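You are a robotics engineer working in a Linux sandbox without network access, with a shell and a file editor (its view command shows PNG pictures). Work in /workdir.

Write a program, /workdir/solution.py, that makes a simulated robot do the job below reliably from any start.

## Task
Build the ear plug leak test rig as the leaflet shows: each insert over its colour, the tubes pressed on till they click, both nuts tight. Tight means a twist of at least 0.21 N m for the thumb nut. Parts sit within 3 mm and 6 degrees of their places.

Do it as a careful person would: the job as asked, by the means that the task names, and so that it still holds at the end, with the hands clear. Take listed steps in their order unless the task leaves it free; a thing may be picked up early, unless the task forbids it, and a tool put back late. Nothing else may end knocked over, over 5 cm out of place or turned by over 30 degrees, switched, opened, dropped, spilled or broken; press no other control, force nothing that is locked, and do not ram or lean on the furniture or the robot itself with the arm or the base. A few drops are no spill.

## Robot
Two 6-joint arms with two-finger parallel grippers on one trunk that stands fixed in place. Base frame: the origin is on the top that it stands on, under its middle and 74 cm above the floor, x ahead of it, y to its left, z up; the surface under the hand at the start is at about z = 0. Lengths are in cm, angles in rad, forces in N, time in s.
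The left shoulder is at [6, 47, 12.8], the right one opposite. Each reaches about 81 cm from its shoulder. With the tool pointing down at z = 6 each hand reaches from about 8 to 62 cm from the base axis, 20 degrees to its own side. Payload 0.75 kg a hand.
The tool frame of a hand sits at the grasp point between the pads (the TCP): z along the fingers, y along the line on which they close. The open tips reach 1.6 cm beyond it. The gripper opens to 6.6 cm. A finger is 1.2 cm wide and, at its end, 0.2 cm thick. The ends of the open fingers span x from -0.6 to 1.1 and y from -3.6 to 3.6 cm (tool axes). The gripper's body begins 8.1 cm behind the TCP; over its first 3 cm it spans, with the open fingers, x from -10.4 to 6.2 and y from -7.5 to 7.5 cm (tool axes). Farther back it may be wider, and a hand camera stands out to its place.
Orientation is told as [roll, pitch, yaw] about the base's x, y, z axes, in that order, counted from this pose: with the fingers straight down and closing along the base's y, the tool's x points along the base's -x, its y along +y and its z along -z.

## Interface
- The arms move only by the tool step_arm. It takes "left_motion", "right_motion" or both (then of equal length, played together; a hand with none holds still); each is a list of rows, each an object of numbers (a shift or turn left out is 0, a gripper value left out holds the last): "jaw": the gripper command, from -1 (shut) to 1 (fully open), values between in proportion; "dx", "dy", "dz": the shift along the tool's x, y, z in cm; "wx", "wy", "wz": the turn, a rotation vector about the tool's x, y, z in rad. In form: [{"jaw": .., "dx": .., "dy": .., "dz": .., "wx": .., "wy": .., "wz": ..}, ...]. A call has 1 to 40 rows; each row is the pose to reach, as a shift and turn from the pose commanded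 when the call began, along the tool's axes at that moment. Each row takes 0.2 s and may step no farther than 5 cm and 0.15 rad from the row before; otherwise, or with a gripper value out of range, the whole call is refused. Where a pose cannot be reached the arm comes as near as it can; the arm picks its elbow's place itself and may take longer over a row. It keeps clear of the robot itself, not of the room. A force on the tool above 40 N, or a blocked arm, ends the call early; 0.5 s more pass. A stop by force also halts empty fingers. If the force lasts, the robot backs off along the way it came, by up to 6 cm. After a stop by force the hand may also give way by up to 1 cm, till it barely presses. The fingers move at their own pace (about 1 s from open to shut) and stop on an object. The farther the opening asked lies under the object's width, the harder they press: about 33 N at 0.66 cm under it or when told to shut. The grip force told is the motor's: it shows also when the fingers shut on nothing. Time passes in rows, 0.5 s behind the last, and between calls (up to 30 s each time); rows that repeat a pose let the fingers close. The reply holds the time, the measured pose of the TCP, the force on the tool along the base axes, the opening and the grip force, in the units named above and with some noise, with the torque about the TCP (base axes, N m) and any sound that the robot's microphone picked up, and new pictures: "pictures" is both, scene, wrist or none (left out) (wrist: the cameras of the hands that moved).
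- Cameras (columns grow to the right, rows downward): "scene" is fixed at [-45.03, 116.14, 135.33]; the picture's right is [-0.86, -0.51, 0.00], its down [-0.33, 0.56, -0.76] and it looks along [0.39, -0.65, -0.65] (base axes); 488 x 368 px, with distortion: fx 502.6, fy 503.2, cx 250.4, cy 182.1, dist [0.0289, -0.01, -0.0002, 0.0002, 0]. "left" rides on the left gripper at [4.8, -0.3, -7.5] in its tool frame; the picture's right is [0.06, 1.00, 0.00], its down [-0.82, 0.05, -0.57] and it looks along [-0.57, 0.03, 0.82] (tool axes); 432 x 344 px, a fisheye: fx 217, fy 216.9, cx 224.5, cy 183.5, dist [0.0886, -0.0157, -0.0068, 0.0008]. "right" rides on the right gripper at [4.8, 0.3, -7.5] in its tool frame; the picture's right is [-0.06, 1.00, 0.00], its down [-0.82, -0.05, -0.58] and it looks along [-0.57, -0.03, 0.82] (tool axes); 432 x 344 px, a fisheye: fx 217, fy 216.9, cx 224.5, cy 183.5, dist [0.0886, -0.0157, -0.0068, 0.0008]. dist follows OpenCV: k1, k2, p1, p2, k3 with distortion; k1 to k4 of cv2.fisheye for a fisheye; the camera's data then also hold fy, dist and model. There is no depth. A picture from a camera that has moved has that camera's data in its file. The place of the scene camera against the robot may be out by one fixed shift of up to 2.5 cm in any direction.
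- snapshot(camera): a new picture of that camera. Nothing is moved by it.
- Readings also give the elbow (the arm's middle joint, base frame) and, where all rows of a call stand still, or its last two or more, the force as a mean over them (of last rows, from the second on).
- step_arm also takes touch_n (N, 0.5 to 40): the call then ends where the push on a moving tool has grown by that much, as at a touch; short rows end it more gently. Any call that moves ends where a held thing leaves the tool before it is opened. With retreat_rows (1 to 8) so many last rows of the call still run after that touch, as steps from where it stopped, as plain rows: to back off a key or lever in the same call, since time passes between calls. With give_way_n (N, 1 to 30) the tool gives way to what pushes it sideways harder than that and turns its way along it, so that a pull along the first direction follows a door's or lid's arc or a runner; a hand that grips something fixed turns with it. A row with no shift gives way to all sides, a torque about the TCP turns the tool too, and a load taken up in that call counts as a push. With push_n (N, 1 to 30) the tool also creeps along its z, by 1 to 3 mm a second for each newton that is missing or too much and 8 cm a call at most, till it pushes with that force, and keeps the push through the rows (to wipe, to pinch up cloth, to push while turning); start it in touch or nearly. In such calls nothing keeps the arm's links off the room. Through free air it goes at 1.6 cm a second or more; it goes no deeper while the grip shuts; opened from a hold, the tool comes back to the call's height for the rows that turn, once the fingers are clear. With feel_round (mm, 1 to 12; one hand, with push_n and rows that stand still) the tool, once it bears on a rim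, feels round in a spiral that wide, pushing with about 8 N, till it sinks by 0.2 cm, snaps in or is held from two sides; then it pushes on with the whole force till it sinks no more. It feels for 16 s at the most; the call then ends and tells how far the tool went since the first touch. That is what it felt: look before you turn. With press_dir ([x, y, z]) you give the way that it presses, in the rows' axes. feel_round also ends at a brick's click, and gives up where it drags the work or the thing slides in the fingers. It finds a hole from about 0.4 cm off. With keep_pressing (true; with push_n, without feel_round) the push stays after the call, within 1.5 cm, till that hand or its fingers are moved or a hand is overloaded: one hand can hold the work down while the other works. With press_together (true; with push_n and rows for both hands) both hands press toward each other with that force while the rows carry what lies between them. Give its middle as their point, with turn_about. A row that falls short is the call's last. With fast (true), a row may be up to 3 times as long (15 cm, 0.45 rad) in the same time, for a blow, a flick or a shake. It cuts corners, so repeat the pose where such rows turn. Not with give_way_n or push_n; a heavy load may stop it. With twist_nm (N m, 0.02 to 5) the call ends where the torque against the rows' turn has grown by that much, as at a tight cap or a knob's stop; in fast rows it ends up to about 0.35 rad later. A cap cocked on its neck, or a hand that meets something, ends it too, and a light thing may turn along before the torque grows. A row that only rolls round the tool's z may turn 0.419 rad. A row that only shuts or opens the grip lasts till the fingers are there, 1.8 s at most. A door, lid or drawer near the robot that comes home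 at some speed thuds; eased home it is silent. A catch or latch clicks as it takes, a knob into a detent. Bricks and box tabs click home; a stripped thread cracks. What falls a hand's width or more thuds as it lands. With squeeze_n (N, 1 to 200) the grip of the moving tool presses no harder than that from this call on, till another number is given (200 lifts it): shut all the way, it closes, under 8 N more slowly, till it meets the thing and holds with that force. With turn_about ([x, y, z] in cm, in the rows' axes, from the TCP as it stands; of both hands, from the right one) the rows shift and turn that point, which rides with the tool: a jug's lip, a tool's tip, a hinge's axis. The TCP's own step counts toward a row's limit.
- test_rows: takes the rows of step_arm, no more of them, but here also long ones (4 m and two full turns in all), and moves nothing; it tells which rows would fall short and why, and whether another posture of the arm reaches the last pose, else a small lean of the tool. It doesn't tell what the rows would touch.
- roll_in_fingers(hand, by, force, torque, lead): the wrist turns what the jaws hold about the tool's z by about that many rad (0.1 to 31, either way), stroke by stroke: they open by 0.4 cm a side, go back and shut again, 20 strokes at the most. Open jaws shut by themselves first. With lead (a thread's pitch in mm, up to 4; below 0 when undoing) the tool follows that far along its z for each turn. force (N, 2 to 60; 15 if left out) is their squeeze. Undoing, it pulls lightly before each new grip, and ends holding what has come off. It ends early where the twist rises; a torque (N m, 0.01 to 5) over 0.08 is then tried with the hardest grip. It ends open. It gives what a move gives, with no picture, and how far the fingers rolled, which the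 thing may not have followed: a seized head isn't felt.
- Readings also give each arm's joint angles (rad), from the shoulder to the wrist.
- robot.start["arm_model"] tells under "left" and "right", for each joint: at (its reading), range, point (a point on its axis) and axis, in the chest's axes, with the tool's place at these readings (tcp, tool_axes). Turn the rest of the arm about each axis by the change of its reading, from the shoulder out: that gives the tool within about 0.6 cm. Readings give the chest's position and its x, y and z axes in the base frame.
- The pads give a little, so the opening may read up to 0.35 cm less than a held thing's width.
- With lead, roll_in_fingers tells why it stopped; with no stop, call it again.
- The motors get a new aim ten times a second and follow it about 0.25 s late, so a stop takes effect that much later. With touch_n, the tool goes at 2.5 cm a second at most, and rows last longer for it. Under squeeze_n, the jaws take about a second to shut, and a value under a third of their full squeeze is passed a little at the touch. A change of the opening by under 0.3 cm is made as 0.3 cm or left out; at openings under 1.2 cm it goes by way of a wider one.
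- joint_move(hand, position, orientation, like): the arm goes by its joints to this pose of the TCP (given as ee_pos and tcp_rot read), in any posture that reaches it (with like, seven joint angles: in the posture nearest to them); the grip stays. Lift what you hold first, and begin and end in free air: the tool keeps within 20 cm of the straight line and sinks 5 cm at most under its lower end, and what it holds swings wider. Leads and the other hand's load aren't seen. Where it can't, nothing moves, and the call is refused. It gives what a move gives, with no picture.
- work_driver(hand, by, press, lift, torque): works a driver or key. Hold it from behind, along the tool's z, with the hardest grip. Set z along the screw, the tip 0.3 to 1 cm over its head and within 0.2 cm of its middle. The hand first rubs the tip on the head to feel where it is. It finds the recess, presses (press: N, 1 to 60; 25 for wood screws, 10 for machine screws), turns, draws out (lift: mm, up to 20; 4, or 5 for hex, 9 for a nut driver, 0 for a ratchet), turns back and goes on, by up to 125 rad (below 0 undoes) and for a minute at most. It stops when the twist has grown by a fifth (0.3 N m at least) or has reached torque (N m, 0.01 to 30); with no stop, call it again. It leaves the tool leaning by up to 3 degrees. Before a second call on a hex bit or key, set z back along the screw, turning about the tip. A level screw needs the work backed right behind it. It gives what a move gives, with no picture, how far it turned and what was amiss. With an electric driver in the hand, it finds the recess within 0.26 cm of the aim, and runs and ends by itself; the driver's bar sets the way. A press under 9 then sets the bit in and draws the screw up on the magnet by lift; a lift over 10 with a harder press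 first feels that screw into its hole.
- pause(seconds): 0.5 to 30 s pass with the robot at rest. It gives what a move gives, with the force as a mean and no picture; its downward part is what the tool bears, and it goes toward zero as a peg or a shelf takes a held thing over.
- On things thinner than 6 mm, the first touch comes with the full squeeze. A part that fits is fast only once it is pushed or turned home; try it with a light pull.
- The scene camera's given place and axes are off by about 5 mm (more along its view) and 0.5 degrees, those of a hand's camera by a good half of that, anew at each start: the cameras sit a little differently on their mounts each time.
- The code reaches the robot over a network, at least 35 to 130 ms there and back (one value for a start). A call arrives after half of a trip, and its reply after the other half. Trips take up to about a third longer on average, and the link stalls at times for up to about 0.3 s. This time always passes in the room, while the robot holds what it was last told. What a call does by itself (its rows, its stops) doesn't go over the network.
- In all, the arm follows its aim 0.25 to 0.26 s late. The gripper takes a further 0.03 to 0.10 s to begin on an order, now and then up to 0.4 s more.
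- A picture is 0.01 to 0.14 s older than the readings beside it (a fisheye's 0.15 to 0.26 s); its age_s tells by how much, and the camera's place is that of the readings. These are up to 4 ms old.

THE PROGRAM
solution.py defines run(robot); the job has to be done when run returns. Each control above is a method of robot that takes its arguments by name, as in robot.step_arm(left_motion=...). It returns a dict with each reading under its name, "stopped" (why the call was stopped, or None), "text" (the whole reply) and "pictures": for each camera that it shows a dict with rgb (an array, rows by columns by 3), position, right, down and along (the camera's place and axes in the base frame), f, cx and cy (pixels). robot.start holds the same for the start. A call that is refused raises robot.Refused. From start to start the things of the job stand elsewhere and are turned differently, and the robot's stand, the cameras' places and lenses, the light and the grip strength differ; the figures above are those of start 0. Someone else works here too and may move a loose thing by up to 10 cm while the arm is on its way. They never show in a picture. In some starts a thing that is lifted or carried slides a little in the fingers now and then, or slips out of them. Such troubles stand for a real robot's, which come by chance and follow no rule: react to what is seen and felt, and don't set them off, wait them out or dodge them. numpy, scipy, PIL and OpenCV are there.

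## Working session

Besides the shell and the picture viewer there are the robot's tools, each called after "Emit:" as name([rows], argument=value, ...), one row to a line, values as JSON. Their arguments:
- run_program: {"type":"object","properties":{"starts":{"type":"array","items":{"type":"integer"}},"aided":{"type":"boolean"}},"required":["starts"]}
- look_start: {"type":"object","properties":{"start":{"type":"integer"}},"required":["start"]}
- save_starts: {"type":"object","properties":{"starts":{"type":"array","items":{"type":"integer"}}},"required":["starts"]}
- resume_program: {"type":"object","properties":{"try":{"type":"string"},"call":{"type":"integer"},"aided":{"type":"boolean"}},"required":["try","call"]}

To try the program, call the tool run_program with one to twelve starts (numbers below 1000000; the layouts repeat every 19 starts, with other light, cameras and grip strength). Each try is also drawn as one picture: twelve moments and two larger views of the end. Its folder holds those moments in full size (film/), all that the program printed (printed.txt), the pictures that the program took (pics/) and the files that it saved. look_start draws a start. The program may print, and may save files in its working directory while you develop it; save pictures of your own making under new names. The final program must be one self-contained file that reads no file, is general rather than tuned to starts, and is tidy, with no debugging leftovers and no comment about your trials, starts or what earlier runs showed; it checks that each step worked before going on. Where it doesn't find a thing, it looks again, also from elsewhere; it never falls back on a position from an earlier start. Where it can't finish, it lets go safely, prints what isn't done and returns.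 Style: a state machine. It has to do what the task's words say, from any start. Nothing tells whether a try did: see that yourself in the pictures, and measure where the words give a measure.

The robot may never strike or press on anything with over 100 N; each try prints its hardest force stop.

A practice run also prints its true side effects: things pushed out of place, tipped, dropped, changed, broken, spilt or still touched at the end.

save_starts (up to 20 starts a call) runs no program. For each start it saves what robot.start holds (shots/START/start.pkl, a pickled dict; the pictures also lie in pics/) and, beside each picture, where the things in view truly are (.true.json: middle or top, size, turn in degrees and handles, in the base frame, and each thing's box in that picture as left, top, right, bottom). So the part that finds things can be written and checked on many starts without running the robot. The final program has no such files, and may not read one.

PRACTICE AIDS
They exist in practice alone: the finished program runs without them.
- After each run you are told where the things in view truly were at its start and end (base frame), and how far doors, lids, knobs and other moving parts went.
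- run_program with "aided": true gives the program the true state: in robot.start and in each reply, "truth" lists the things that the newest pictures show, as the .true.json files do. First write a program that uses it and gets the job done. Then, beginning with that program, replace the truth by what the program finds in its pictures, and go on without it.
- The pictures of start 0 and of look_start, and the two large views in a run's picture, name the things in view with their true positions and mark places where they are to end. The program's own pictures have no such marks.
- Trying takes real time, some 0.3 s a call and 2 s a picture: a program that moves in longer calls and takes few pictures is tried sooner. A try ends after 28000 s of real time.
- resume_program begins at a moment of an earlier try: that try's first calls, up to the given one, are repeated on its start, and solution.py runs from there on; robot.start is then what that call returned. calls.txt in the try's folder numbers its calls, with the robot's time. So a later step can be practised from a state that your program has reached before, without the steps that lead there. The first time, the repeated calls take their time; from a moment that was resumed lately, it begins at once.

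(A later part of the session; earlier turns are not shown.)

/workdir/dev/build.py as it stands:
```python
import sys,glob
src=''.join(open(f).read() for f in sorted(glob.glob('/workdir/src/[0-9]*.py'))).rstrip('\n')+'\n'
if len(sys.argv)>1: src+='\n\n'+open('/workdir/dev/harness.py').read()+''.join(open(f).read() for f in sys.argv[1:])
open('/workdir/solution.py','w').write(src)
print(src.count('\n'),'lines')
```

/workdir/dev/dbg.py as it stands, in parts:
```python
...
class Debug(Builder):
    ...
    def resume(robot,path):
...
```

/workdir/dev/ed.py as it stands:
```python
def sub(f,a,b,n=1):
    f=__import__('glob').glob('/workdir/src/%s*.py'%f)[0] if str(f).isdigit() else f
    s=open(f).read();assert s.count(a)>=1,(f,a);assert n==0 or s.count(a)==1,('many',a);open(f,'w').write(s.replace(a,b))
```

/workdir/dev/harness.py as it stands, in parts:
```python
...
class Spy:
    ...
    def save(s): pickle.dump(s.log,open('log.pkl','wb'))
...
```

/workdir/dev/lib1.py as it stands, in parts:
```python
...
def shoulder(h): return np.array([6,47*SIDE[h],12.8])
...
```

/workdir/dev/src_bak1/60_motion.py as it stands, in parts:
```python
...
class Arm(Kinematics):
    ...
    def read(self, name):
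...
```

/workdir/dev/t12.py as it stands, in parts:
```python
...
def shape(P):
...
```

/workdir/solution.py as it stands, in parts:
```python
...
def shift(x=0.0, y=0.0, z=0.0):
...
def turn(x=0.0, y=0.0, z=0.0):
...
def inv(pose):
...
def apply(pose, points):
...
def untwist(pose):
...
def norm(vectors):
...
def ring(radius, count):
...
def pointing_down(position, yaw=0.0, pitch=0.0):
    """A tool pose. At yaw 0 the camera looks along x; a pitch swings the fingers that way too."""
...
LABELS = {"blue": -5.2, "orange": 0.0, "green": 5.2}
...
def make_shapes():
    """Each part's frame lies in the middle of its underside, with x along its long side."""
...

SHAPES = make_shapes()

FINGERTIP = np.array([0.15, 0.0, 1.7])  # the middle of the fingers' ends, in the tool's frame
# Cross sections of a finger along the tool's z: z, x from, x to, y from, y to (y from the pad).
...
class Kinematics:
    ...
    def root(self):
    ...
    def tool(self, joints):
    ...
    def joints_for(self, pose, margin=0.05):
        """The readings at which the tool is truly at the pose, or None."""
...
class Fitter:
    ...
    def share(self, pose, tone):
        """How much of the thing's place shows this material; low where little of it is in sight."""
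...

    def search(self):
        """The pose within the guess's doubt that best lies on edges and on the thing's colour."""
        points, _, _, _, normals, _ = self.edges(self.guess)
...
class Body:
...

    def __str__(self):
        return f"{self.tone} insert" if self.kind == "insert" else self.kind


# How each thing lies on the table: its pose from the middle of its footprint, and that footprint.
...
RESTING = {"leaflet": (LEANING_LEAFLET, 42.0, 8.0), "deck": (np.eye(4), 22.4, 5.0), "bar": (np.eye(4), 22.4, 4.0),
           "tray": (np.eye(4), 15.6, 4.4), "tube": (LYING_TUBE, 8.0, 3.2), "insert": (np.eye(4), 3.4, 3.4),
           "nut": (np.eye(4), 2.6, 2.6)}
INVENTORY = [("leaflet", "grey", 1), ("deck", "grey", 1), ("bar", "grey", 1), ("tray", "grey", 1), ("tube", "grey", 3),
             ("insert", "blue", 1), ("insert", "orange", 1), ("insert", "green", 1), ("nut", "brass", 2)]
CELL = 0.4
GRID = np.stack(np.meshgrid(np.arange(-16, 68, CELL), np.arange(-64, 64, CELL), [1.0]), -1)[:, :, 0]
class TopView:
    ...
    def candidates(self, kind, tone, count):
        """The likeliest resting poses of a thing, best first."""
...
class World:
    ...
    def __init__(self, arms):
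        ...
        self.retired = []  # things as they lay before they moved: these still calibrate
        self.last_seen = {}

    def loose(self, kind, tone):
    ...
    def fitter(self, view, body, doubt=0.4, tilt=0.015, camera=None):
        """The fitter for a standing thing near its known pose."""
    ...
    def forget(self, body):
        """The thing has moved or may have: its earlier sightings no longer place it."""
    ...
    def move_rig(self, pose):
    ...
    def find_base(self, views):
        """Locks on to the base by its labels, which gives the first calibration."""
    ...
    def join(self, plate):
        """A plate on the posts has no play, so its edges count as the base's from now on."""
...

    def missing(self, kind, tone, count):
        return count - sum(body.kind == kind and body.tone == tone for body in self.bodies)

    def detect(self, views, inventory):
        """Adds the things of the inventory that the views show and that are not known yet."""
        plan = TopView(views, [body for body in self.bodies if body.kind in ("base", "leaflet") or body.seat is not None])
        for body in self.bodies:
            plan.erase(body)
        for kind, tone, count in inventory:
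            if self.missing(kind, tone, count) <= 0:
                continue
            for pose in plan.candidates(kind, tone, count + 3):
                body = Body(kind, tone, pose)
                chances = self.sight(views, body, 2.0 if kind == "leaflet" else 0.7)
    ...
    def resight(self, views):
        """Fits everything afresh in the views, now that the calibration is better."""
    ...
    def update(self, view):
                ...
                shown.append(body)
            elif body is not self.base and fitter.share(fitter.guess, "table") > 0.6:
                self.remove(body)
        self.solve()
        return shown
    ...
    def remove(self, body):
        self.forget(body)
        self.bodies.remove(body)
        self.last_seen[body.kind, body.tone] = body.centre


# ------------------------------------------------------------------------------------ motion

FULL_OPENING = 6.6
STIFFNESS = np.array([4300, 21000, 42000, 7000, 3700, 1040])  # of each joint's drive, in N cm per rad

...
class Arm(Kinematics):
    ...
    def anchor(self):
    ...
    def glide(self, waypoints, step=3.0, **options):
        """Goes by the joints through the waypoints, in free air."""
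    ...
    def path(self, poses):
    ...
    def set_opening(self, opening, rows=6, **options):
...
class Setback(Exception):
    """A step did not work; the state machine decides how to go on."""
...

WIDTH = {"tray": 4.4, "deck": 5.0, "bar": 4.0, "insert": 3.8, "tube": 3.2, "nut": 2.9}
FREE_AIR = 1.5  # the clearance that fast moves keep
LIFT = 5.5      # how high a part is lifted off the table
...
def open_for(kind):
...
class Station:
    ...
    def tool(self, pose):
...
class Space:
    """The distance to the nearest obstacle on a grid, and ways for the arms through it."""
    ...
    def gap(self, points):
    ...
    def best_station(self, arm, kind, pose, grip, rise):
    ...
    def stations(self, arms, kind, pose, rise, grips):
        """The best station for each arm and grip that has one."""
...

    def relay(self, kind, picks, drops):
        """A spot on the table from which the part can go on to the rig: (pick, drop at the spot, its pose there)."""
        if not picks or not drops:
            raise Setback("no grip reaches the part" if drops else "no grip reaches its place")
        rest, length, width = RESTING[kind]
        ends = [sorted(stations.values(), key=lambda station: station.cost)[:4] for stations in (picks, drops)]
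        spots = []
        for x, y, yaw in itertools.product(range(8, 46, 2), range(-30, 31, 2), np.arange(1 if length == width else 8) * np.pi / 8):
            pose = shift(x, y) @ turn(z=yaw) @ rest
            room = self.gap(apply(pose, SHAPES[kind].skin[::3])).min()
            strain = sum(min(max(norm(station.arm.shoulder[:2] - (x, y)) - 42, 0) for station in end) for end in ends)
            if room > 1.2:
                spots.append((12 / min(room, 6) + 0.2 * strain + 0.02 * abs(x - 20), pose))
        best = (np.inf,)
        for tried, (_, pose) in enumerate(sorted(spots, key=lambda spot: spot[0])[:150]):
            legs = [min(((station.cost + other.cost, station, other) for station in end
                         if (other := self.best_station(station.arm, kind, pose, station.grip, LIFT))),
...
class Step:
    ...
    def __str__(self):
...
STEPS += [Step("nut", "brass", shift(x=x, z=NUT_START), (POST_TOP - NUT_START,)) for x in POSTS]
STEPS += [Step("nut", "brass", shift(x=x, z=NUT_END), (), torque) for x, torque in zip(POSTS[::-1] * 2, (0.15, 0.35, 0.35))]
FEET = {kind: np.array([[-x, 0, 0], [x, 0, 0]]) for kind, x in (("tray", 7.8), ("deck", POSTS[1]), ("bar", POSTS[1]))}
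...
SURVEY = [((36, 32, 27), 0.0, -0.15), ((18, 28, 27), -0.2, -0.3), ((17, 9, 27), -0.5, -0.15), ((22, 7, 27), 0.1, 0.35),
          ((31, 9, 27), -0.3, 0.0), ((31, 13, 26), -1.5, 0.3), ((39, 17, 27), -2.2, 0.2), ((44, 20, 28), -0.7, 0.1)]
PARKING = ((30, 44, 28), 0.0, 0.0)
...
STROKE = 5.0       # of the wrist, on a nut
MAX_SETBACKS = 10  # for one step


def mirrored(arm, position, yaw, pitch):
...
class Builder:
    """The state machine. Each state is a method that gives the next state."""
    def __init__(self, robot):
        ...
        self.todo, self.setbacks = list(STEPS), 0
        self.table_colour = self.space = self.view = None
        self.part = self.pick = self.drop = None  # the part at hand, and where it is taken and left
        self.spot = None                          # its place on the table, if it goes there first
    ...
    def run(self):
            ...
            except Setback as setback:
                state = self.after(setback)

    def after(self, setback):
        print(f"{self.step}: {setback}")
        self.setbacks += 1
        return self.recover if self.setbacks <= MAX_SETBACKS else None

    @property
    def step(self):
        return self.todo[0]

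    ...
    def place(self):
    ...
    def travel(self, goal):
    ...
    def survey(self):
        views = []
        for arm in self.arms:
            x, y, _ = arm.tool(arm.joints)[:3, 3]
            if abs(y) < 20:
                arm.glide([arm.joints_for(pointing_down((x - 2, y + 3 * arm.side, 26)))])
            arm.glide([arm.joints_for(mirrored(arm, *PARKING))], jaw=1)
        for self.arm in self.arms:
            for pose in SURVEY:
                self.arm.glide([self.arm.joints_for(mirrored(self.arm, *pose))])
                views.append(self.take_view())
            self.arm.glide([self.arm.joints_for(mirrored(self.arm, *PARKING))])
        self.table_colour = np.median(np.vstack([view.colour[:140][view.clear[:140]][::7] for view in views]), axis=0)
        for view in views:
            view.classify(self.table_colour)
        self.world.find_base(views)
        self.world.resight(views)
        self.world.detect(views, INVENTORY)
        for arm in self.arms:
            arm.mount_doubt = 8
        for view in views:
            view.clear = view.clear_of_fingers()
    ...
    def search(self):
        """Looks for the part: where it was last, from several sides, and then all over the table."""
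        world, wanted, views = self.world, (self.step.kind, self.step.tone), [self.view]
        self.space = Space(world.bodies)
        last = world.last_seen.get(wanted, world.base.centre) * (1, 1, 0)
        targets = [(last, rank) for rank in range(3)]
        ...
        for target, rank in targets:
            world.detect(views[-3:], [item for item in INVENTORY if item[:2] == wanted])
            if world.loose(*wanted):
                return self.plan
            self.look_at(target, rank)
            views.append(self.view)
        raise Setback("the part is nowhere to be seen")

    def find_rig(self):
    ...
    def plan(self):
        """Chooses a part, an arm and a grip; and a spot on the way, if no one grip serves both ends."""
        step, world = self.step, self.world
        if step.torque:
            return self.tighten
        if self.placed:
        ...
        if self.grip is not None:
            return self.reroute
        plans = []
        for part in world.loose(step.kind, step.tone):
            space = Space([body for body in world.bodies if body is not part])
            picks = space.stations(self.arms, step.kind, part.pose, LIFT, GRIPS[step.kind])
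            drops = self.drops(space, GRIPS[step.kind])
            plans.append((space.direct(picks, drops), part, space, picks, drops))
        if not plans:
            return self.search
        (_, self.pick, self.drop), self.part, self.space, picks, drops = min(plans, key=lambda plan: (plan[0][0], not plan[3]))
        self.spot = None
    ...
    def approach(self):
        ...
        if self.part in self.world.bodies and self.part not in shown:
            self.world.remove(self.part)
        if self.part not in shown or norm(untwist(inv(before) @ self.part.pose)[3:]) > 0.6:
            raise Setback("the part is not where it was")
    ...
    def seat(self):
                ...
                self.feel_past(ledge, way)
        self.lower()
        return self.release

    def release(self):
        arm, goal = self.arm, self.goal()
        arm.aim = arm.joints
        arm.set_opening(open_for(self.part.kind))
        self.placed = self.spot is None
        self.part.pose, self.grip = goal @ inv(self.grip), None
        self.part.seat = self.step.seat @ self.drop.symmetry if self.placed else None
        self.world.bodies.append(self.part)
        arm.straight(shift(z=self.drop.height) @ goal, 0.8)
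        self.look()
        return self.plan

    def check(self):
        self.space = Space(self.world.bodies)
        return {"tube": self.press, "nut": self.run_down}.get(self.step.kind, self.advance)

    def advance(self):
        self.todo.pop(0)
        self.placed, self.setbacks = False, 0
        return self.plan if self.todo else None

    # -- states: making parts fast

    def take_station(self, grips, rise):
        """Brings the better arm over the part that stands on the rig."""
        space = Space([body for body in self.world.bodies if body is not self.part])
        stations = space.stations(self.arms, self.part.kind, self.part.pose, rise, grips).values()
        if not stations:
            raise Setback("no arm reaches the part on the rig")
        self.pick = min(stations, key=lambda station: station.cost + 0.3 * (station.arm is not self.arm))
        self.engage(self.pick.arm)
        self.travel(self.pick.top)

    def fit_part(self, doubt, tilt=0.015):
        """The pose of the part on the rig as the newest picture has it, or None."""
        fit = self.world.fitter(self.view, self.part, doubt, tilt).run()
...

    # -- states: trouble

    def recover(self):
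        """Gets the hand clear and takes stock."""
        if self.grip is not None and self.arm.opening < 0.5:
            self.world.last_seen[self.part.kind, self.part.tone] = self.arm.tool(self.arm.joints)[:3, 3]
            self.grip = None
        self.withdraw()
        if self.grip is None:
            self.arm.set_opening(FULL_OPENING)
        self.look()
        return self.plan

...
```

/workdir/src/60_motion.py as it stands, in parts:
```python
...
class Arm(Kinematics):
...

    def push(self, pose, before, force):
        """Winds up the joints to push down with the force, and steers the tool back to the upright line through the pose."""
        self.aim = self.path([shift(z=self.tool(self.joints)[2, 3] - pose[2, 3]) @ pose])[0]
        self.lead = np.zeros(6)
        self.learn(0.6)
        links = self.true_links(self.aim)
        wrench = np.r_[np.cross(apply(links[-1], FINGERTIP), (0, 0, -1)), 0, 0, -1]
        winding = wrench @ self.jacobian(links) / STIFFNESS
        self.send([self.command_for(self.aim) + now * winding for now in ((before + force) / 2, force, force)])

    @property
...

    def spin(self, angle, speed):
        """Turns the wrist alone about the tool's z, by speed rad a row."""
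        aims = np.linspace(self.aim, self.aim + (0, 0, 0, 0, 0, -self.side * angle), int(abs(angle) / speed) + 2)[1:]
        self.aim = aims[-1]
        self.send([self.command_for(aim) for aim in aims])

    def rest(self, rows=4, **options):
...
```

```bash
cd /workdir && cp -r src src_bak_ctx3 && cat > dev/p1.py <<'EOF'
exec(open('dev/ed.py').read())
# ---- world: bookkeeping of what is not found
sub(50,'''INVENTORY = [("leaflet", "grey", 1), ("deck", "grey", 1), ("bar", "grey", 1), ("tray", "grey", 1), ("tube", "grey", 3),
             ("insert", "blue", 1), ("insert", "orange", 1), ("insert", "green", 1), ("nut", "brass", 2)]
''','''INVENTORY = [(kind, "grey") for kind in ("leaflet", "deck", "bar", "tray", "tube", "tube", "tube")]
INVENTORY += [("insert", colour) for colour in LABELS] + [("nut", "brass")] * 2
''')
sub(50,'''        self.last_seen = {}
''','''        self.unfound = list(INVENTORY)
        self.last_seen = {}
''')
sub(50,'''    def missing(self, kind, tone, count):
        return count - sum(body.kind == kind and body.tone == tone for body in self.bodies)

    def detect(self, views, inventory):
        """Adds the things of the inventory that the views show and that are not known yet."""
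''','''    def detect(self, views):
        """Adds the things that the views show and that are not found yet."""
''')
sub(50,'''        for kind, tone, count in inventory:
            if self.missing(kind, tone, count) <= 0:
                continue
            for pose in plan.candidates(kind, tone, count + 3):
''','''        for kind, tone in dict.fromkeys(self.unfound):
            for pose in plan.candidates(kind, tone, self.unfound.count((kind, tone)) + 3):
''')
sub(50,'''                    if self.missing(kind, tone, count) <= 0:
                        break
        return plan
''','''                    self.unfound.remove((kind, tone))
                    if (kind, tone) not in self.unfound:
                        break
''')
sub(50,'''            elif body is not self.base and fitter.share(fitter.guess, "table") > 0.6:
                self.remove(body)
''','''            elif body.kind in WIDTH and fitter.share(fitter.guess, "table") > 0.6:
                self.lose(body)
''')
sub(50,'''        self.bodies.remove(body)
        self.last_seen[body.kind, body.tone] = body.centre
''','''        self.bodies.remove(body)

    def lose(self, body):
        if body in self.bodies:
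            self.remove(body)
        self.unfound.append((body.kind, body.tone))
        self.last_seen[body.kind, body.tone] = body.centre
''')
sub(70,'''WIDTH = {"tray": 4.4, "deck": 5.0, "bar": 4.0, "insert": 3.8, "tube": 3.2, "nut": 2.9}
''','')
sub(20,'''SHAPES = make_shapes()
''','''SHAPES = make_shapes()
WIDTH = {"tray": 4.4, "deck": 5.0, "bar": 4.0, "insert": 3.8, "tube": 3.2, "nut": 2.9}  # between the fingers
''')
# ---- builder
sub(80,'''    def __str__(self):
        return f"{self.tone} insert" if self.kind == "insert" else f"{self.kind} at x = {self.seat[0, 3]:.1f}"
''','''    def __str__(self):
        name = f"{self.tone} insert" if self.kind == "insert" else self.kind
        return f"{'tighten' if self.torque else 'fit'} the {name} at x = {self.seat[0, 3]:.1f}"
''')
sub(80,'(0.15, 0.35, 0.35)','(0.1, 0.26, 0.26)')
sub(80,'''MAX_SETBACKS = 10  # for one step
''','''POST_REACH = 50.0  # from a shoulder: how far out an upright hand works on a nut with ease
TOWS = np.vstack([np.zeros(3)] + [ring(radius, 16) for radius in (1.2, 2.4, 3.6)])
MAX_SETBACKS = 10  # for one step
''')
sub(80,'''        self.table_colour = self.space = self.view = None
''','''        self.space = Space([])
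        self.table_colour = self.view = None
''')
sub(80,'''                state = self.after(setback)

    def after(self, setback):
        print(f"{self.step}: {setback}")
        self.setbacks += 1
        return self.recover if self.setbacks <= MAX_SETBACKS else None
''','''                state = self.after(setback)
        print("Not done: " + "; ".join(map(str, self.todo)) if self.todo else "The rig is built.")

    def after(self, setback):
        print(f"Setback{f' ({self.step})' if self.todo else ''}: {setback}")
        self.setbacks += 1
        if self.setbacks <= MAX_SETBACKS:
            return self.recover
        return self.give_up if self.setbacks <= MAX_SETBACKS + 3 else None
''')
sub(80,'''        views = []
        for arm in self.arms:
            x, y, _ = arm.tool(arm.joints)[:3, 3]
            if abs(y) < 20:
                arm.glide([arm.joints_for(pointing_down((x - 2, y + 3 * arm.side, 26)))])
            arm.glide([arm.joints_for(mirrored(arm, *PARKING))], jaw=1)
        for self.arm in self.arms:
            for pose in SURVEY:
                self.arm.glide([self.arm.joints_for(mirrored(self.arm, *pose))])
                views.append(self.take_view())
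            self.arm.glide([self.arm.joints_for(mirrored(self.arm, *PARKING))])
''','''        """Sweeps both cameras over the table; from other angles after a setback."""
        views, veer = [], 0.35 * np.sin(2 * self.setbacks)
        for arm in self.arms:
            x, y, _ = arm.tool(arm.joints)[:3, 3]
            if abs(y) < 20:
                arm.glide(arm.path([pointing_down((x - 2, y + 3 * arm.side, 26))]))
            arm.glide(arm.path([mirrored(arm, *PARKING)]), jaw=1)
        for self.arm in self.arms:
            for position, yaw, pitch in SURVEY:
                self.arm.glide(self.arm.path([mirrored(self.arm, position, yaw + veer, pitch)]))
                views.append(self.take_view())
            self.arm.glide(self.arm.path([mirrored(self.arm, *PARKING)]))
''')
sub(80,'''        self.world.find_base(views)
        self.world.resight(views)
        self.world.detect(views, INVENTORY)
''','''        self.world.find_base(views)
        if self.world.base is None:
            raise Setback("the base is nowhere to be seen")
        self.world.resight(views)
        self.world.detect(views)
''')
sub(80,'''        """Looks for the part: where it was last, from several sides, and then all over the table."""
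        world, wanted, views = self.world, (self.step.kind, self.step.tone), [self.view]
        self.space = Space(world.bodies)
''','''        """Looks for a missing part: where it was last, from several sides, and then all over the table."""
        world, wanted, views = self.world, self.missing()[0], [self.view]
        self.space, count = Space(world.bodies), world.unfound.count(wanted)
''')
sub(80,'''            world.detect(views[-3:], [item for item in INVENTORY if item[:2] == wanted])
            if world.loose(*wanted):
                return self.plan
''','''            world.detect(views[-3:])
            if world.unfound.count(wanted) < count:
                return self.plan
''')
sub(80,'''        raise Setback("the part is nowhere to be seen")
''','''        raise Setback(f"the {wanted[1]} {wanted[0]} is nowhere to be seen")
''')
sub(80,'''    def search(self):
''','''    def missing(self):
        """The parts that are not found, the one that is needed now first."""
        parts = [item for item in self.world.unfound if item[0] in WIDTH]
        return sorted(parts, key=lambda item: item != (self.step.kind, self.step.tone))

    def search(self):
''')
sub(80,'''        step, world = self.step, self.world
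        if step.torque:
''','''        if not self.todo:
            return self.finish
        step, world = self.step, self.world
        if step.torque:
''')
sub(80,'''            return self.reroute
        plans = []
''','''            return self.reroute
        if self.missing() and (self.setbacks < 2 or not world.loose(step.kind, step.tone)):
            return self.search
        plans = []
''')
sub(80,'''        if not plans:
            return self.search
''','')
sub(80,'''            self.world.remove(self.part)
        if self.part not in shown or''','''            self.world.lose(self.part)
        if self.part not in shown or''')
sub(80,'''        self.lower()
        return self.release

''','''        self.lower()
        return self.tow if self.spot is None and self.step.kind == "deck" else self.release

    def overreach(self, base_pose):
        posts = apply(base_pose, FEET["deck"])[:, :2]
        return max(min(norm(arm.root()[:2, 3] - post) for arm in self.arms) - POST_REACH for post in posts)

    def tow(self):
        """Slides the rig a little by its deck, if an upright hand could not reach over both posts otherwise."""
        world, base = self.world, self.world.base
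        others = Space([body for body in world.bodies if body is not base and body.seat is None])
        for way in sorted(TOWS, key=lambda way: 3 * max(self.overreach(shift(*way) @ base.pose), 0) + norm(way)):
            if not way.any():
                break
            swept = apply(base.pose, base.shape.skin) + np.outer((0.3, 0.6, 1), way)[:, None]
            if others.gap(swept).min() > 0.5 and others.station(self.arm, "deck", shift(*way) @ self.place(), self.grip,
                                                                self.drop.symmetry, self.drop.height):
                world.forget(base)
                world.move_rig(shift(*way) @ base.pose)
                self.move_to(0.05, 0.15, learn=False)
                break
        return self.release

''')
sub(80,'''    def check(self):
        self.space = Space(self.world.bodies)
        return {"tube": self.press, "nut": self.run_down}.get(self.step.kind, self.advance)

    def advance(self):
        self.todo.pop(0)
        self.placed, self.setbacks = False, 0
        return self.plan if self.todo else None
''','''    def check(self):
        """Looks whether the part stands in its place; from other sides too before it is taken up again."""
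        part, self.space = self.part, Space(self.world.bodies)
        for rank in range(4):
            if rank:
                self.look_at(part.centre, rank - 1)
            pose = self.fit_part(0.2, 0.03)
            if pose is not None and part.is_near(pose):
                return {"tube": self.press, "nut": self.run_down}.get(part.kind, self.advance)
        pose = self.fit_part(1.0, 0.1)
        part.seat, self.placed = None, False
        if pose is None:
            self.world.lose(part)
        else:
            part.pose = pose
        raise Setback("the part is not in its place")

    def advance(self):
        if self.todo.pop(0).kind in ("deck", "bar"):
            self.world.join(self.part)
        self.placed, self.setbacks = False, 0
        return self.plan
''')
sub(50,'''    def __str__(self):
        return f"{self.tone} insert" if self.kind == "insert" else self.kind
''','''    def is_near(self, pose):
        """Whether the pose lies within 3 mm and 6 degrees of this one."""
        swing = untwist(inv(self.pose) @ pose)[:3 if self.shape.boxes else 2]
        return norm(apply(pose, self.shape.skin.mean(0)) - self.centre) < 0.3 and norm(swing) < 0.1
''')
sub(80,'''    # -- states: trouble

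    def recover(self):
        """Gets the hand clear and takes stock."""
        if self.grip is not None and self.arm.opening < 0.5:
            self.world.last_seen[self.part.kind, self.part.tone] = self.arm.tool(self.arm.joints)[:3, 3]
            self.grip = None
        self.withdraw()
        if self.grip is None:
            self.arm.set_opening(FULL_OPENING)
        self.look()
        return self.plan''','''    # -- states: trouble and the end

    def get_clear(self):
        """Notes it if the hand has lost its part, and takes the hand into free air."""
        arm = self.arm
        arm.anchor()
        if self.grip is not None and arm.opening < 0.5:
            self.part.pose, self.grip = arm.tool(arm.joints) @ inv(self.grip), None
            self.world.lose(self.part)
        elif self.grip is None and self.step_is_on_nut():
            arm.set_opening(open_for("nut"), squeeze_n=200)
        self.withdraw()

    def step_is_on_nut(self):
        return bool(self.todo) and self.step.kind == "nut"

    def recover(self):
        """Gets the hand clear and takes stock."""
        if self.world.base is None:
            return self.survey
        self.get_clear()
        if self.grip is None:
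            self.arm.set_opening(FULL_OPENING)
        self.look()
        return self.plan

    def give_up(self):
        """Sets down on the table what the hand still holds."""
        self.get_clear()
        if self.grip is not None:
            self.space = Space(self.world.bodies)
            self.spot, self.drop = self.space.put_aside(self.arm, self.part.kind, self.grip)
            self.travel(self.drop.top)
            self.lower()
            self.release()
        return self.finish

    def finish(self):
        self.park()


def run(robot):
    Builder(robot).run()''')
sub(70,'''    def relay(self, kind, picks, drops):
        """A spot on the table from which the part can go on to the rig: (pick, drop at the spot, its pose there)."""
        if not picks or not drops:
            raise Setback("no grip reaches the part" if drops else "no grip reaches its place")
        rest, length, width = RESTING[kind]
        ends = [sorted(stations.values(), key=lambda station: station.cost)[:4] for stations in (picks, drops)]
        spots = []
        for x, y, yaw in itertools.product(range(8, 46, 2), range(-30, 31, 2), np.arange(1 if length == width else 8) * np.pi / 8):
            pose = shift(x, y) @ turn(z=yaw) @ rest
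            room = self.gap(apply(pose, SHAPES[kind].skin[::3])).min()
            strain = sum(min(max(norm(station.arm.shoulder[:2] - (x, y)) - 42, 0) for station in end) for end in ends)
            if room > 1.2:
                spots.append((12 / min(room, 6) + 0.2 * strain + 0.02 * abs(x - 20), pose))
        best = (np.inf,)
        for tried, (_, pose) in enumerate(sorted(spots, key=lambda spot: spot[0])[:150]):
''','''    def free_spots(self, kind, crews):
        """Resting poses on the table, the roomiest first, that are handy for one arm of each crew."""
        rest, length, width = RESTING[kind]
        yaws, spots = np.arange(1 if length == width else 8) * np.pi / 8, []
        for x, y, yaw in itertools.product(range(8, 46, 2), range(-30, 31, 2), yaws):
            pose = shift(x, y) @ turn(z=yaw) @ rest
            room = self.gap(apply(pose, SHAPES[kind].skin[::3])).min()
            strain = sum(min(max(norm(arm.shoulder[:2] - (x, y)) - 42, 0) for arm in crew) for crew in crews)
            if room > 1.2:
                spots.append((12 / min(room, 6) + 0.2 * strain + 0.02 * abs(x - 20), pose))
        return [pose for _, pose in sorted(spots, key=lambda spot: spot[0])[:150]]

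    def put_aside(self, arm, kind, grip):
        """Any spot on the table for the part in the hand: (its pose there, the station)."""
        for pose in self.free_spots(kind, [[arm]]):
            station = self.best_station(arm, kind, pose, grip, LIFT)
            if station:
                return pose, station
        raise Setback("there is no spot to set the part down")

    def relay(self, kind, picks, drops):
        """A spot on the table from which the part can go on to the rig: (pick, drop at the spot, its pose there)."""
        if not picks or not drops:
            raise Setback("no grip reaches the part" if drops else "no grip reaches its place")
        ends = [sorted(stations.values(), key=lambda station: station.cost)[:4] for stations in (picks, drops)]
        best = (np.inf,)
        for tried, pose in enumerate(self.free_spots(kind, [{station.arm for station in end} for end in ends])):
''')
EOF
python dev/p1.py && python dev/build.py && python -m pyflakes solution.py 2>&1 | head; sed -n 1,60p runs/041_start19/printed.txt | cut -c1-260
```

```text
1873 lines
python3.13: No module named pyflakes
   #799 look b base d 2.0 6.0 0.1
nut 9.8 right #802
0.25:0.07/0.04 0.49:0.06/0.08 0.74:0.05/0.08 0.99:0.08/0.08 1.24:0.09/0.11 1.30:0.08/0.13 1.55:0.07/0.12 1.80:0.06/0.12 2.05:0.07/0.11 2.29:0.13/0.16 2.36:0.17/0.13 F [-1.3 -0.7 -1.3]
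   #816 look bl base d 0.9 -4.7 -1.1
   #821 look bl base d -0.1 -0.5 0.1
nut -9.8 left #828
0.25:0.05/0.03 0.49:0.06/0.08 0.75:0.07/0.06 1.00:0.08/0.06 1.24:0.09/0.08 1.30:0.07/0.09 1.55:0.12/0.09 1.62:0.12/0.06 1.68:0.13/0.04 1.73:0.12/0.07 1.79:0.11/0.08 1.85:0.14/0.10 1.91:0.07/0.09 2.16:0.12/0.14 2.22:0.17/0.10 2.28:0.14/0.10 2.34:0.13/0.16 2.40:
   #873 look bl
   #878 look b base d 0.8 6.3 -0.0
nut 9.8 right #882
0.23:0.25/0.20 0.29:0.29/0.23 0.33:0.38/0.35 F [-0.8 -0.8 -0.7]
   #888 look b base d -0.2 0.4 -0.3
```

```bash
cd /workdir && cat > dev/p2.py <<'EOF'
exec(open('dev/ed.py').read())
sub(60,'''        self.learn(0.6)
        links = self.true_links(self.aim)
        wrench = np.r_[np.cross(apply(links[-1], FINGERTIP), (0, 0, -1)), 0, 0, -1]
        winding = wrench @ self.jacobian(links) / STIFFNESS
        self.send([self.command_for(self.aim) + now * winding for now in ((before + force) / 2, force, force)])
''','''        self.learn(0.6)
        self.send([self.command_for(self.aim) + self.winding(now) for now in ((before + force) / 2, force, force)])
''')
sub(60,'''    def push(self, pose, before, force):
''','''    def winding(self, force):
        """By how much the commands lead the joints when the fingertips push down with the force."""
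        links = self.true_links(self.aim)
        wrench = np.r_[np.cross(apply(links[-1], FINGERTIP), (0, 0, -force)), 0, 0, -force]
        return wrench @ self.jacobian(links) / STIFFNESS

    def push(self, pose, before, force):
''')
sub(60,'''    def spin(self, angle, speed):
        """Turns the wrist alone about the tool's z, by speed rad a row."""
''','''    def spin(self, angle, speed, push=0.0, rests=0):
        """Turns the wrist alone about the tool's z, by speed rad a row. Rows of rest at the end steady the readings."""
''')
sub(60,'''        self.send([self.command_for(aim) for aim in aims])
''','''        self.send([self.command_for(aim) + self.winding(push) for aim in [*aims] + [self.aim] * rests])
''')
EOF
python dev/p2.py; cat > dev/e5.py <<'EOF'
def run(robot):
    b,st=Debug.resume(robot,'/workdir/runs/040_start19/state795.pkl');b.todo=STEPS[-3:];b.placed=False
    b.world.unfound=[]
    try:
        b.look()
        for x,target,push in((9.8,0.15,0),(-9.8,0.33,0),(9.8,0.5,8)):
            b.part=min([p for p in b.world.bodies if p.kind=='nut'],key=lambda p:abs(p.seat[0,3]-x))
            b.take_station(ON_NUT,1.5);a=b.arm
            b.regrip_nut(200);j0=a.spun;print('nut',x,a.name,a.opening,a.read('grasp_force'));t=0;n=0
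            while a.spun<2.5 and t<target and n<30:
                a.spin(0.25 if t<0.12 else 0.1,0.06,push,5);t=a.torque;n+=1
                print('%.2f:%.2f/%.0f'%(a.spun-j0,t,a.read('force')[2]),end=' ')
                if n==1: print(a.link.readings['text'])
            a.spin(-0.15,0.06)
            b.leave_nut();b.look()
    except Exception: print(traceback.format_exc()[-900:])
    b.spy.save()
EOF
python dev/build.py dev/dbg.py dev/e5.py
```

```text
1983 lines
```

Emit:
resume_program(try="040_start19", call=795)

```text
start 19: the program ran to its end; ended at 1916 s after 80 calls; force stops 0; side effects: leak nut0 is still touched; picture: runs/043_start19/film.png
truly, at the start (base frame, cm): leak rig base middle [32.3, -1.0, 9.5], turned -80.0 degrees; drip tray middle [17.8, 3.5, 1.3], turned -78.0 degrees; deck plate middle [35.0, 16.0, 0.5], turned 0.0 degrees; canal insert middle [6.1, -7.5, 2.2], turned -169.0 degrees; canal insert middle [27.0, -17.4, 2.2], turned -14.0 degrees; canal insert middle [36.4, 26.8, 2.2], turned -58.0 degrees; clamp bar middle [41.6, -35.2, 0.6], turned 74.0 degrees; water tube middle [45.5, 7.4, 1.5], turned 37.0 degrees; water tube middle [45.1, -2.0, 1.5], turned -97.0 degrees; water tube middle [17.5, -37.2, 1.5], turned 165.0 degrees; thumb nut middle [29.2, 24.5, 0.8], turned 117.0 degrees; thumb nut middle [12.8, 17.3, 0.8], turned -146.0 degrees; teal swim shirt middle [33.3, 62.0, 3.0], its own corners (two of the hem, then the upper outer ends) [[25.6, 64.1, 0.2], [32.2, 59.1, 0.5], [32.1, 53.4, 0.1], [27.8, 70.9, 0.1]], the middle of its top edge [43.2, 59.5, 0.9], 18% lying open
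truly, at the end (base frame, cm): leak rig base middle [32.3, -0.8, 9.5], turned -79.0 degrees; drip tray middle [32.3, -1.0, 2.9], turned -79.0 degrees; deck plate middle [32.3, -0.8, 6.1], turned 101.0 degrees; canal insert middle [31.2, 4.2, 7.8], turned 163.0 degrees; canal insert middle [32.3, -0.8, 7.8], turned -1.0 degrees; canal insert middle [33.3, -5.9, 7.8], turned -96.0 degrees; clamp bar middle [32.4, -0.9, 16.4], turned 101.0 degrees; water tube middle [32.3, -0.8, 11.8], turned -64.0 degrees; water tube middle [33.3, -5.9, 11.8], turned -167.0 degrees; water tube middle [31.3, 4.2, 11.8], turned -138.0 degrees; thumb nut middle [34.2, -10.4, 17.7], turned -54.0 degrees; thumb nut middle [30.4, 8.8, 17.8], turned -169.0 degrees; leak rig leaflet middle [60.4, -4.0, 13.3], turned -90.0 degrees; teal swim shirt middle [33.3, 62.0, 3.0], its own corners (two of the hem, then the upper outer ends) [[25.6, 64.1, 0.2], [32.2, 59.1, 0.5], [32.1, 53.4, 0.1], [27.8, 70.9, 0.1]], the middle of its top edge [43.2, 59.5, 0.9], 18% lying open
11]
right_torque: [-0.01, -0.06, 0.01]
right_gripper_width: 4.48
right_grasp_force: 0.0
right_joint angles: [0.141, -0.36, 0.0, 1.761, -0.017, 1.759, 0.105]
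right_elbow: [1.09, -47.7, 42.99]
left joints allow a turn about the tool's z of: [5.236, -0.698]
chest position: [-0.0, -0.02, 12.8]
chest axes: [[1.0, 0.0, 0.0], [0.0, 1.0, 0.0], [0.0, 0.0, 1.0]]
0.49:0.09/-0 0.74:0.06/-1 0.99:0.10/-0 1.23:0.13/0 1.34:0.08/0 1.59:0.10/-2 1.83:0.15/0 1.94:0.10/-2 2.19:0.17/0 2.28:0.16/0 2.38:0.19/-1 2.48:0.15/-2 2.57:0.36/0    #859 look bl base d 0.3 0.3 -0.0
   #864 look b base d -0.1 0.3 0.1
nut 9.8 right 2.77 33.4
0.23:0.10/2 time: 1906.2
left_ee_pos: [29.24, 44.86, 28.05]
left_tcp_rot: [0.052, -0.017, 0.012]
left_force: [2.3, -0.5, 1.3]
left_mean force: [1.92, -0.36, 0.65]
left_torque: [0.0, 0.02, -0.05]
left_gripper_width: 4.48
left_grasp_force: 0.1
left_joint angles: [0.138, -0.408, 0.0, 1.801, -0.054, 1.738, 0.141]
left_elbow: [-0.38, 47.9, 42.7]
right_ee_pos: [35.12, -11.04, 19.0]
right_tcp_rot: [0.032, 0.01, -3.117]
right_force: [1.2, -0.3, 2.1]
right_mean force: [1.42, -0.44, 2.55]
right_torque: [0.25, -0.02, 0.1]
right_gripper_width: 2.77
right_grasp_force: 32.8
right_joint angles: [0.902, 0.379, 0.0, 1.175, -0.028, 1.606, -2.265]
right_elbow: [16.28, -33.9, 38.5]
right joints allow a turn about the tool's z of: [5.236, -0.698]
chest position: [-0.0, -0.02, 12.8]
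chest axes: [[1.0, 0.0, 0.0], [0.0, 1.0, 0.0], [0.0, 0.0, 1.0]]
0.48:0.29/2 0.58:0.21/5 0.67:0.31/6 0.77:0.31/12    #875 step_arm stopped in row 4 (right hand): the held thing left the tool; the commanded pose is now the measured one stopped in row 4 (right hand): the held thing left the tool; the commanded pose is now the measured one
Traceback (most recent call last):
  File "solution.py", line 1977, in run
    a.spin(0.25 if t<0.12 else 0.1,0.06,push,5);t=a.torque;n+=1
    ~~~~~~^^^^^^^^^^^^^^^^^^^^^^^^^^^^^^^^^^^^^
  File "solution.py", line 998, in spin
    self.send([self.command_for(aim) + self.winding(push) for aim in [*aims] + [self.aim] * rests])
    ~~~~~~~~~^^^^^^^^^^^^^^^^^^^^^^^^^^^^^^^^^^^^^^^^^^^^^^^^^^^^^^^^^^^^^^^^^^^^^^^^^^^^^^^^^^^^^^
  File "solution.py", line 889, in send
    self.heed(reply)
    ~~~~~~~~~^^^^^^^
  File "solution.py", line 895, in heed
    raise Setback(f"the arm has stopped ({reply['stopped'] or 'out of reach'})")
<run_path>.Setback: the arm has stopped (stopped in row 4 (right hand): the held thing left the tool; the commanded pose is now the measured one)
```

```bash
cd /workdir && head -8 runs/043_start19/printed.txt | cut -c1-300; grep -n "nut \|:0\.[0-9][0-9]/" runs/043_start19/printed.txt | cut -c1-400; cat > dev/q.py <<'EOF'
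exec(open('/workdir/dev/st.py').read())
for run in('043_start19','042_start19'):
    L=pickle.load(open(f'/workdir/runs/{run}/log.pkl','rb'))
    for i,(n,k,r) in list(enumerate(L))[-(36 if run[2]=='3' else 40):]:
        h='left' if 'left_motion' in k or k.get('hand')=='left' else 'right'
        print(i,h[0],n[:4],r[h+'_ee_pos'],r[h+'_joint angles'][-1],r[h+'_force'],r[h+'_torque'],r[h+'_gripper_width'],r[h+'_grasp_force'])
EOF
python dev/q.py; ls runs/043_start19
```

```text
   #796 look bl base d 2.9 1.1 -1.0
   #800 look b base d -0.6 -0.9 0.3
nut 9.8 right 2.85 33.2
0.24:0.05/-0 time: 1758.7
left_ee_pos: [29.32, 44.78, 28.14]
left_tcp_rot: [0.052, -0.019, 0.005]
left_force: [0.5, -0.5, 0.2]
left_mean force: [0.35, -0.03, -0.1]
3:nut 9.8 right 2.85 33.2
4:0.24:0.05/-0 time: 1758.7
26:0.49:-0.01/0 0.74:0.04/2 0.99:0.06/-0 1.24:0.07/0 1.49:0.05/-1 1.74:0.07/-0 1.99:0.10/-0 2.24:0.08/-1 2.48:0.09/-0 2.74:0.13/-1 2.84:0.10/0 3.08:0.14/2 3.18:0.15/1 3.28:0.11/-0 3.53:0.11/-1 3.78:0.14/-2 3.88:0.16/-4    #829 look bl base d 0.1 -0.7 0.2
28:nut -9.8 left 2.77 33.1
29:0.24:0.09/-0 time: 1839.0
51:0.49:0.09/-0 0.74:0.06/-1 0.99:0.10/-0 1.23:0.13/0 1.34:0.08/0 1.59:0.10/-2 1.83:0.15/0 1.94:0.10/-2 2.19:0.17/0 2.28:0.16/0 2.38:0.19/-1 2.48:0.15/-2 2.57:0.36/0    #859 look bl base d 0.3 0.3 -0.0
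53:nut 9.8 right 2.77 33.4
54:0.23:0.10/2 time: 1906.2
76:0.48:0.29/2 0.58:0.21/5 0.67:0.31/6 0.77:0.31/12    #875 step_arm stopped in row 4 (right hand): the held thing left the tool; the commanded pose is now the measured one stopped in row 4 (right hand): the held thing left the tool; the commanded pose is now the measured one
45 l join [30.58, 8.26, 19.41] 2.496 [-3.1, 6.3, -2.0] [0.1, -0.02, 0.01] 4.48 0.1
46 l step [30.69, 8.23, 19.4] 2.496 [-2.2, 3.4, -4.4] [-0.23, -0.13, -0.01] 2.77 33.1
47 l step [30.69, 8.23, 19.39] 2.257 [0.7, -1.0, -0.5] [0.06, 0.22, 0.09] 2.77 33.3
48 l step [30.69, 8.23, 19.39] 2.005 [0.2, 0.6, -0.1] [0.06, 0.21, 0.09] 2.77 33.6
49 l step [30.69, 8.24, 19.39] 1.752 [-0.3, 1.4, -1.0] [-0.03, 0.07, 0.06] 2.77 33.3
50 l step [30.69, 8.24, 19.38] 1.51 [1.1, -1.0, -0.3] [0.02, 0.09, 0.1] 2.77 33.2
51 l step [30.69, 8.24, 19.38] 1.264 [3.4, -3.6, 0.1] [0.23, 0.22, 0.13] 2.77 32.9
52 l step [30.69, 8.24, 19.38] 1.159 [1.6, 0.1, 0.5] [0.02, 0.06, 0.08] 2.77 33.0
53 l step [30.69, 8.24, 19.37] 0.909 [-1.0, 1.3, -1.5] [-0.17, -0.07, 0.1] 2.77 33.0
54 l step [30.69, 8.25, 19.37] 0.661 [3.5, -3.8, 0.3] [0.03, 0.05, 0.15] 2.77 33.2
55 l step [30.69, 8.25, 19.37] 0.557 [-1.3, 2.8, -2.2] [-0.25, -0.05, 0.1] 2.77 33.0
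56 l step [30.69, 8.25, 19.37] 0.309 [0.9, 0.6, 0.0] [-0.17, 0.03, 0.17] 2.77 32.9
57 l step [30.7, 8.24, 19.37] 0.215 [0.7, 0.8, 0.3] [-0.14, 0.02, 0.16] 2.77 33.1
58 l step [30.7, 8.24, 19.37] 0.112 [0.5, 0.7, -0.8] [-0.16, 0.12, 0.19] 2.77 32.3
59 l step [30.7, 8.24, 19.37] 0.014 [-0.7, 1.8, -2.0] [-0.22, -0.05, 0.15] 2.77 33.1
60 l step [30.69, 8.24, 19.37] -0.073 [-0.9, -0.9, 0.0] [-0.03, -0.04, 0.36] 2.77 32.5
61 l step [30.7, 8.24, 19.37] 0.005 [1.6, 0.4, -0.5] [0.03, -0.03, -0.48] 2.77 32.8
62 l step [30.67, 8.22, 19.38] 0.042 [0.7, -2.3, 0.8] [0.17, 0.05, -0.01] 4.48 0.1
63 l step [30.7, 8.18, 22.18] 0.047 [-4.9, 7.3, -4.4] [-0.16, -0.1, -0.02] 4.48 0.0
64 l step [30.74, 8.21, 22.33] 0.04 [-0.6, -1.5, -1.7] [0.04, -0.07, 0.03] 4.48 0.0
65 l step [29.49, 44.81, 28.11] 0.134 [5.1, -1.5, 2.2] [-0.03, -0.2, -0.01] 4.48 0.2
66 r step [34.91, -11.02, 21.95] -0.901 [-3.8, -6.2, -2.1] [-0.09, 0.06, 0.01] 4.48 0.1
67 r step [34.82, -11.06, 21.96] -0.902 [1.7, 3.8, 2.5] [-0.13, 0.04, -0.01] 4.48 0.1
68 r step [34.82, -11.03, 21.95] -2.491 [4.2, 6.1, 2.4] [-0.1, 0.1, -0.02] 4.48 0.1
69 r step [34.81, -11.05, 21.95] -2.501 [3.7, 4.9, 2.7] [-0.01, 0.02, 0.03] 4.48 0.0
70 r step [35.05, -11.09, 18.88] -2.505 [3.1, 4.7, 4.0] [-0.15, 0.09, -0.02] 4.48 0.0
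71 r join [34.95, -11.11, 18.92] -2.505 [-5.1, -7.3, -3.0] [0.12, -0.08, -0.01] 4.48 0.1
72 r join [35.01, -11.04, 19.02] -2.505 [-3.1, -3.9, -3.8] [0.12, -0.09, 0.0] 4.48 0.1
73 r join [35.0, -11.02, 18.97] -2.501 [2.4, 1.8, -0.1] [0.11, -0.03, 0.02] 4.48 0.1
74 r step [34.95, -10.95, 18.96] -2.499 [3.1, 4.8, -0.7] [-0.26, 0.03, 0.04] 2.77 33.4
75 r step [35.12, -11.04, 19.0] -2.265 [1.2, -0.3, 2.1] [0.25, -0.02, 0.1] 2.77 32.8
76 r step [35.42, -11.27, 19.02] -2.025 [2.8, -2.7, 1.9] [0.18, -0.13, 0.29] 2.58 32.7
77 r step [35.62, -11.41, 19.05] -1.923 [5.6, -1.8, 5.4] [0.09, -0.1, 0.21] 2.39 33.0
78 r step [35.7, -11.62, 19.03] -1.827 [4.8, -3.0, 6.5] [-0.19, -0.01, 0.31] 2.17 33.2
79 r step [35.75, -11.76, 19.03] -1.731 [7.4, -2.8, 12.0] [-0.25, 0.23, 0.3] 2.05 33.1
80 r step [35.92, -11.94, 19.12] -1.611 [2.0, 3.3, 2.1] [-0.1, 0.07, 0.0] 0.0 17.0
0 r star [34.98, -10.97, 18.91] -2.496 [-0.5, -0.2, 0.1] [0.0, 0.0, 0.03] 2.89 33.5
1 r step [34.99, -10.99, 18.92] -2.429 [-0.8, -1.3, 0.4] [-0.02, 0.01, 0.1] 2.89 32.7
2 r step [35.04, -11.03, 18.91] -2.353 [-0.6, -2.7, -1.6] [0.2, -0.08, 0.16] 2.81 32.9
3 r step [35.08, -11.07, 18.91] -2.281 [0.2, -0.3, 0.0] [0.14, 0.0, 0.25] 2.77 32.8
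4 r step [35.12, -11.09, 18.91] -2.206 [2.6, 2.1, 3.8] [-0.03, 0.08, 0.32] 2.77 32.4
5 r step [35.05, -11.1, 18.9] -2.126 [-2.8, -4.9, -2.0] [0.2, -0.17, 0.36] 2.77 32.9
6 r step [35.07, -11.12, 18.9] -2.049 [0.2, -2.6, 0.2] [0.03, 0.11, 0.36] 2.77 32.7
7 r step [35.19, -11.18, 18.93] -1.95 [1.9, 0.6, 1.0] [0.01, -0.16, 0.13] 2.74 32.3
8 r step [35.21, -11.26, 18.93] -1.878 [-1.0, -3.9, -0.6] [0.14, -0.26, 0.18] 2.7 32.8
9 r step [35.21, -11.26, 18.93] -1.876 [-2.4, -5.1, -1.1] [0.14, -0.24, 0.14] 2.7 33.3
10 r step [35.32, -11.4, 18.93] -1.794 [2.1, -2.5, 6.7] [0.05, 0.04, 0.18] 2.62 33.0
11 r step [35.38, -11.49, 18.94] -1.719 [0.9, -5.0, 4.1] [0.14, 0.03, 0.25] 2.51 32.4
12 r step [35.46, -11.6, 18.95] -1.644 [2.3, -4.8, 3.8] [0.01, 0.06, 0.3] 2.43 33.1
13 r step [35.61, -11.82, 19.06] -1.55 [4.3, -2.8, 5.5] [-0.26, 0.11, 0.18] 2.05 33.1
14 r step [35.7, -11.87, 19.05] -1.477 [2.2, -8.1, 4.9] [-0.04, 0.08, 0.26] 1.94 33.1
15 r step [35.79, -12.0, 19.05] -1.403 [3.2, -6.8, 4.2] [-0.19, 0.0, 0.27] 1.79 32.8
16 r step [35.77, -11.77, 19.16] -1.307 [2.4, 3.2, 2.3] [-0.16, 0.08, 0.0] 0.0 26.2
calls.txt
film
film.png
log.pkl
pics
printed.txt
solution.py
v796.jpg
v800.jpg
v829.jpg
v834.jpg
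v859.jpg
v864.jpg
```

```bash
cd /workdir && ls runs/043_start19/pics runs/042_start19/ runs/042_start19/pics; python dev/mont.py dev/m.png 2 0.9 runs/043_start19/v834.jpg runs/043_start19/v864.jpg runs/042_start19/v891.jpg runs/042_start19/v800.jpg 2>&1 | tail -1
```

```text
runs/042_start19/:
calls.txt
film
film.png
log.pkl
pics
printed.txt
solution.py
v891.jpg

runs/042_start19/pics:
971_right.json
971_right.png

runs/043_start19/pics:
874_right.json
874_right.png
878_right.json
878_right.png
907_right.json
907_right.png
913_left.json
913_left.png
938_left.json
938_left.png
943_right.json
943_right.png
```

```bash
cd /workdir && python dev/mont.py dev/m.png 2 0.9 runs/043_start19/v834.jpg runs/043_start19/v864.jpg runs/042_start19/v891.jpg runs/043_start19/v800.jpg
```

```text
(no output)
```

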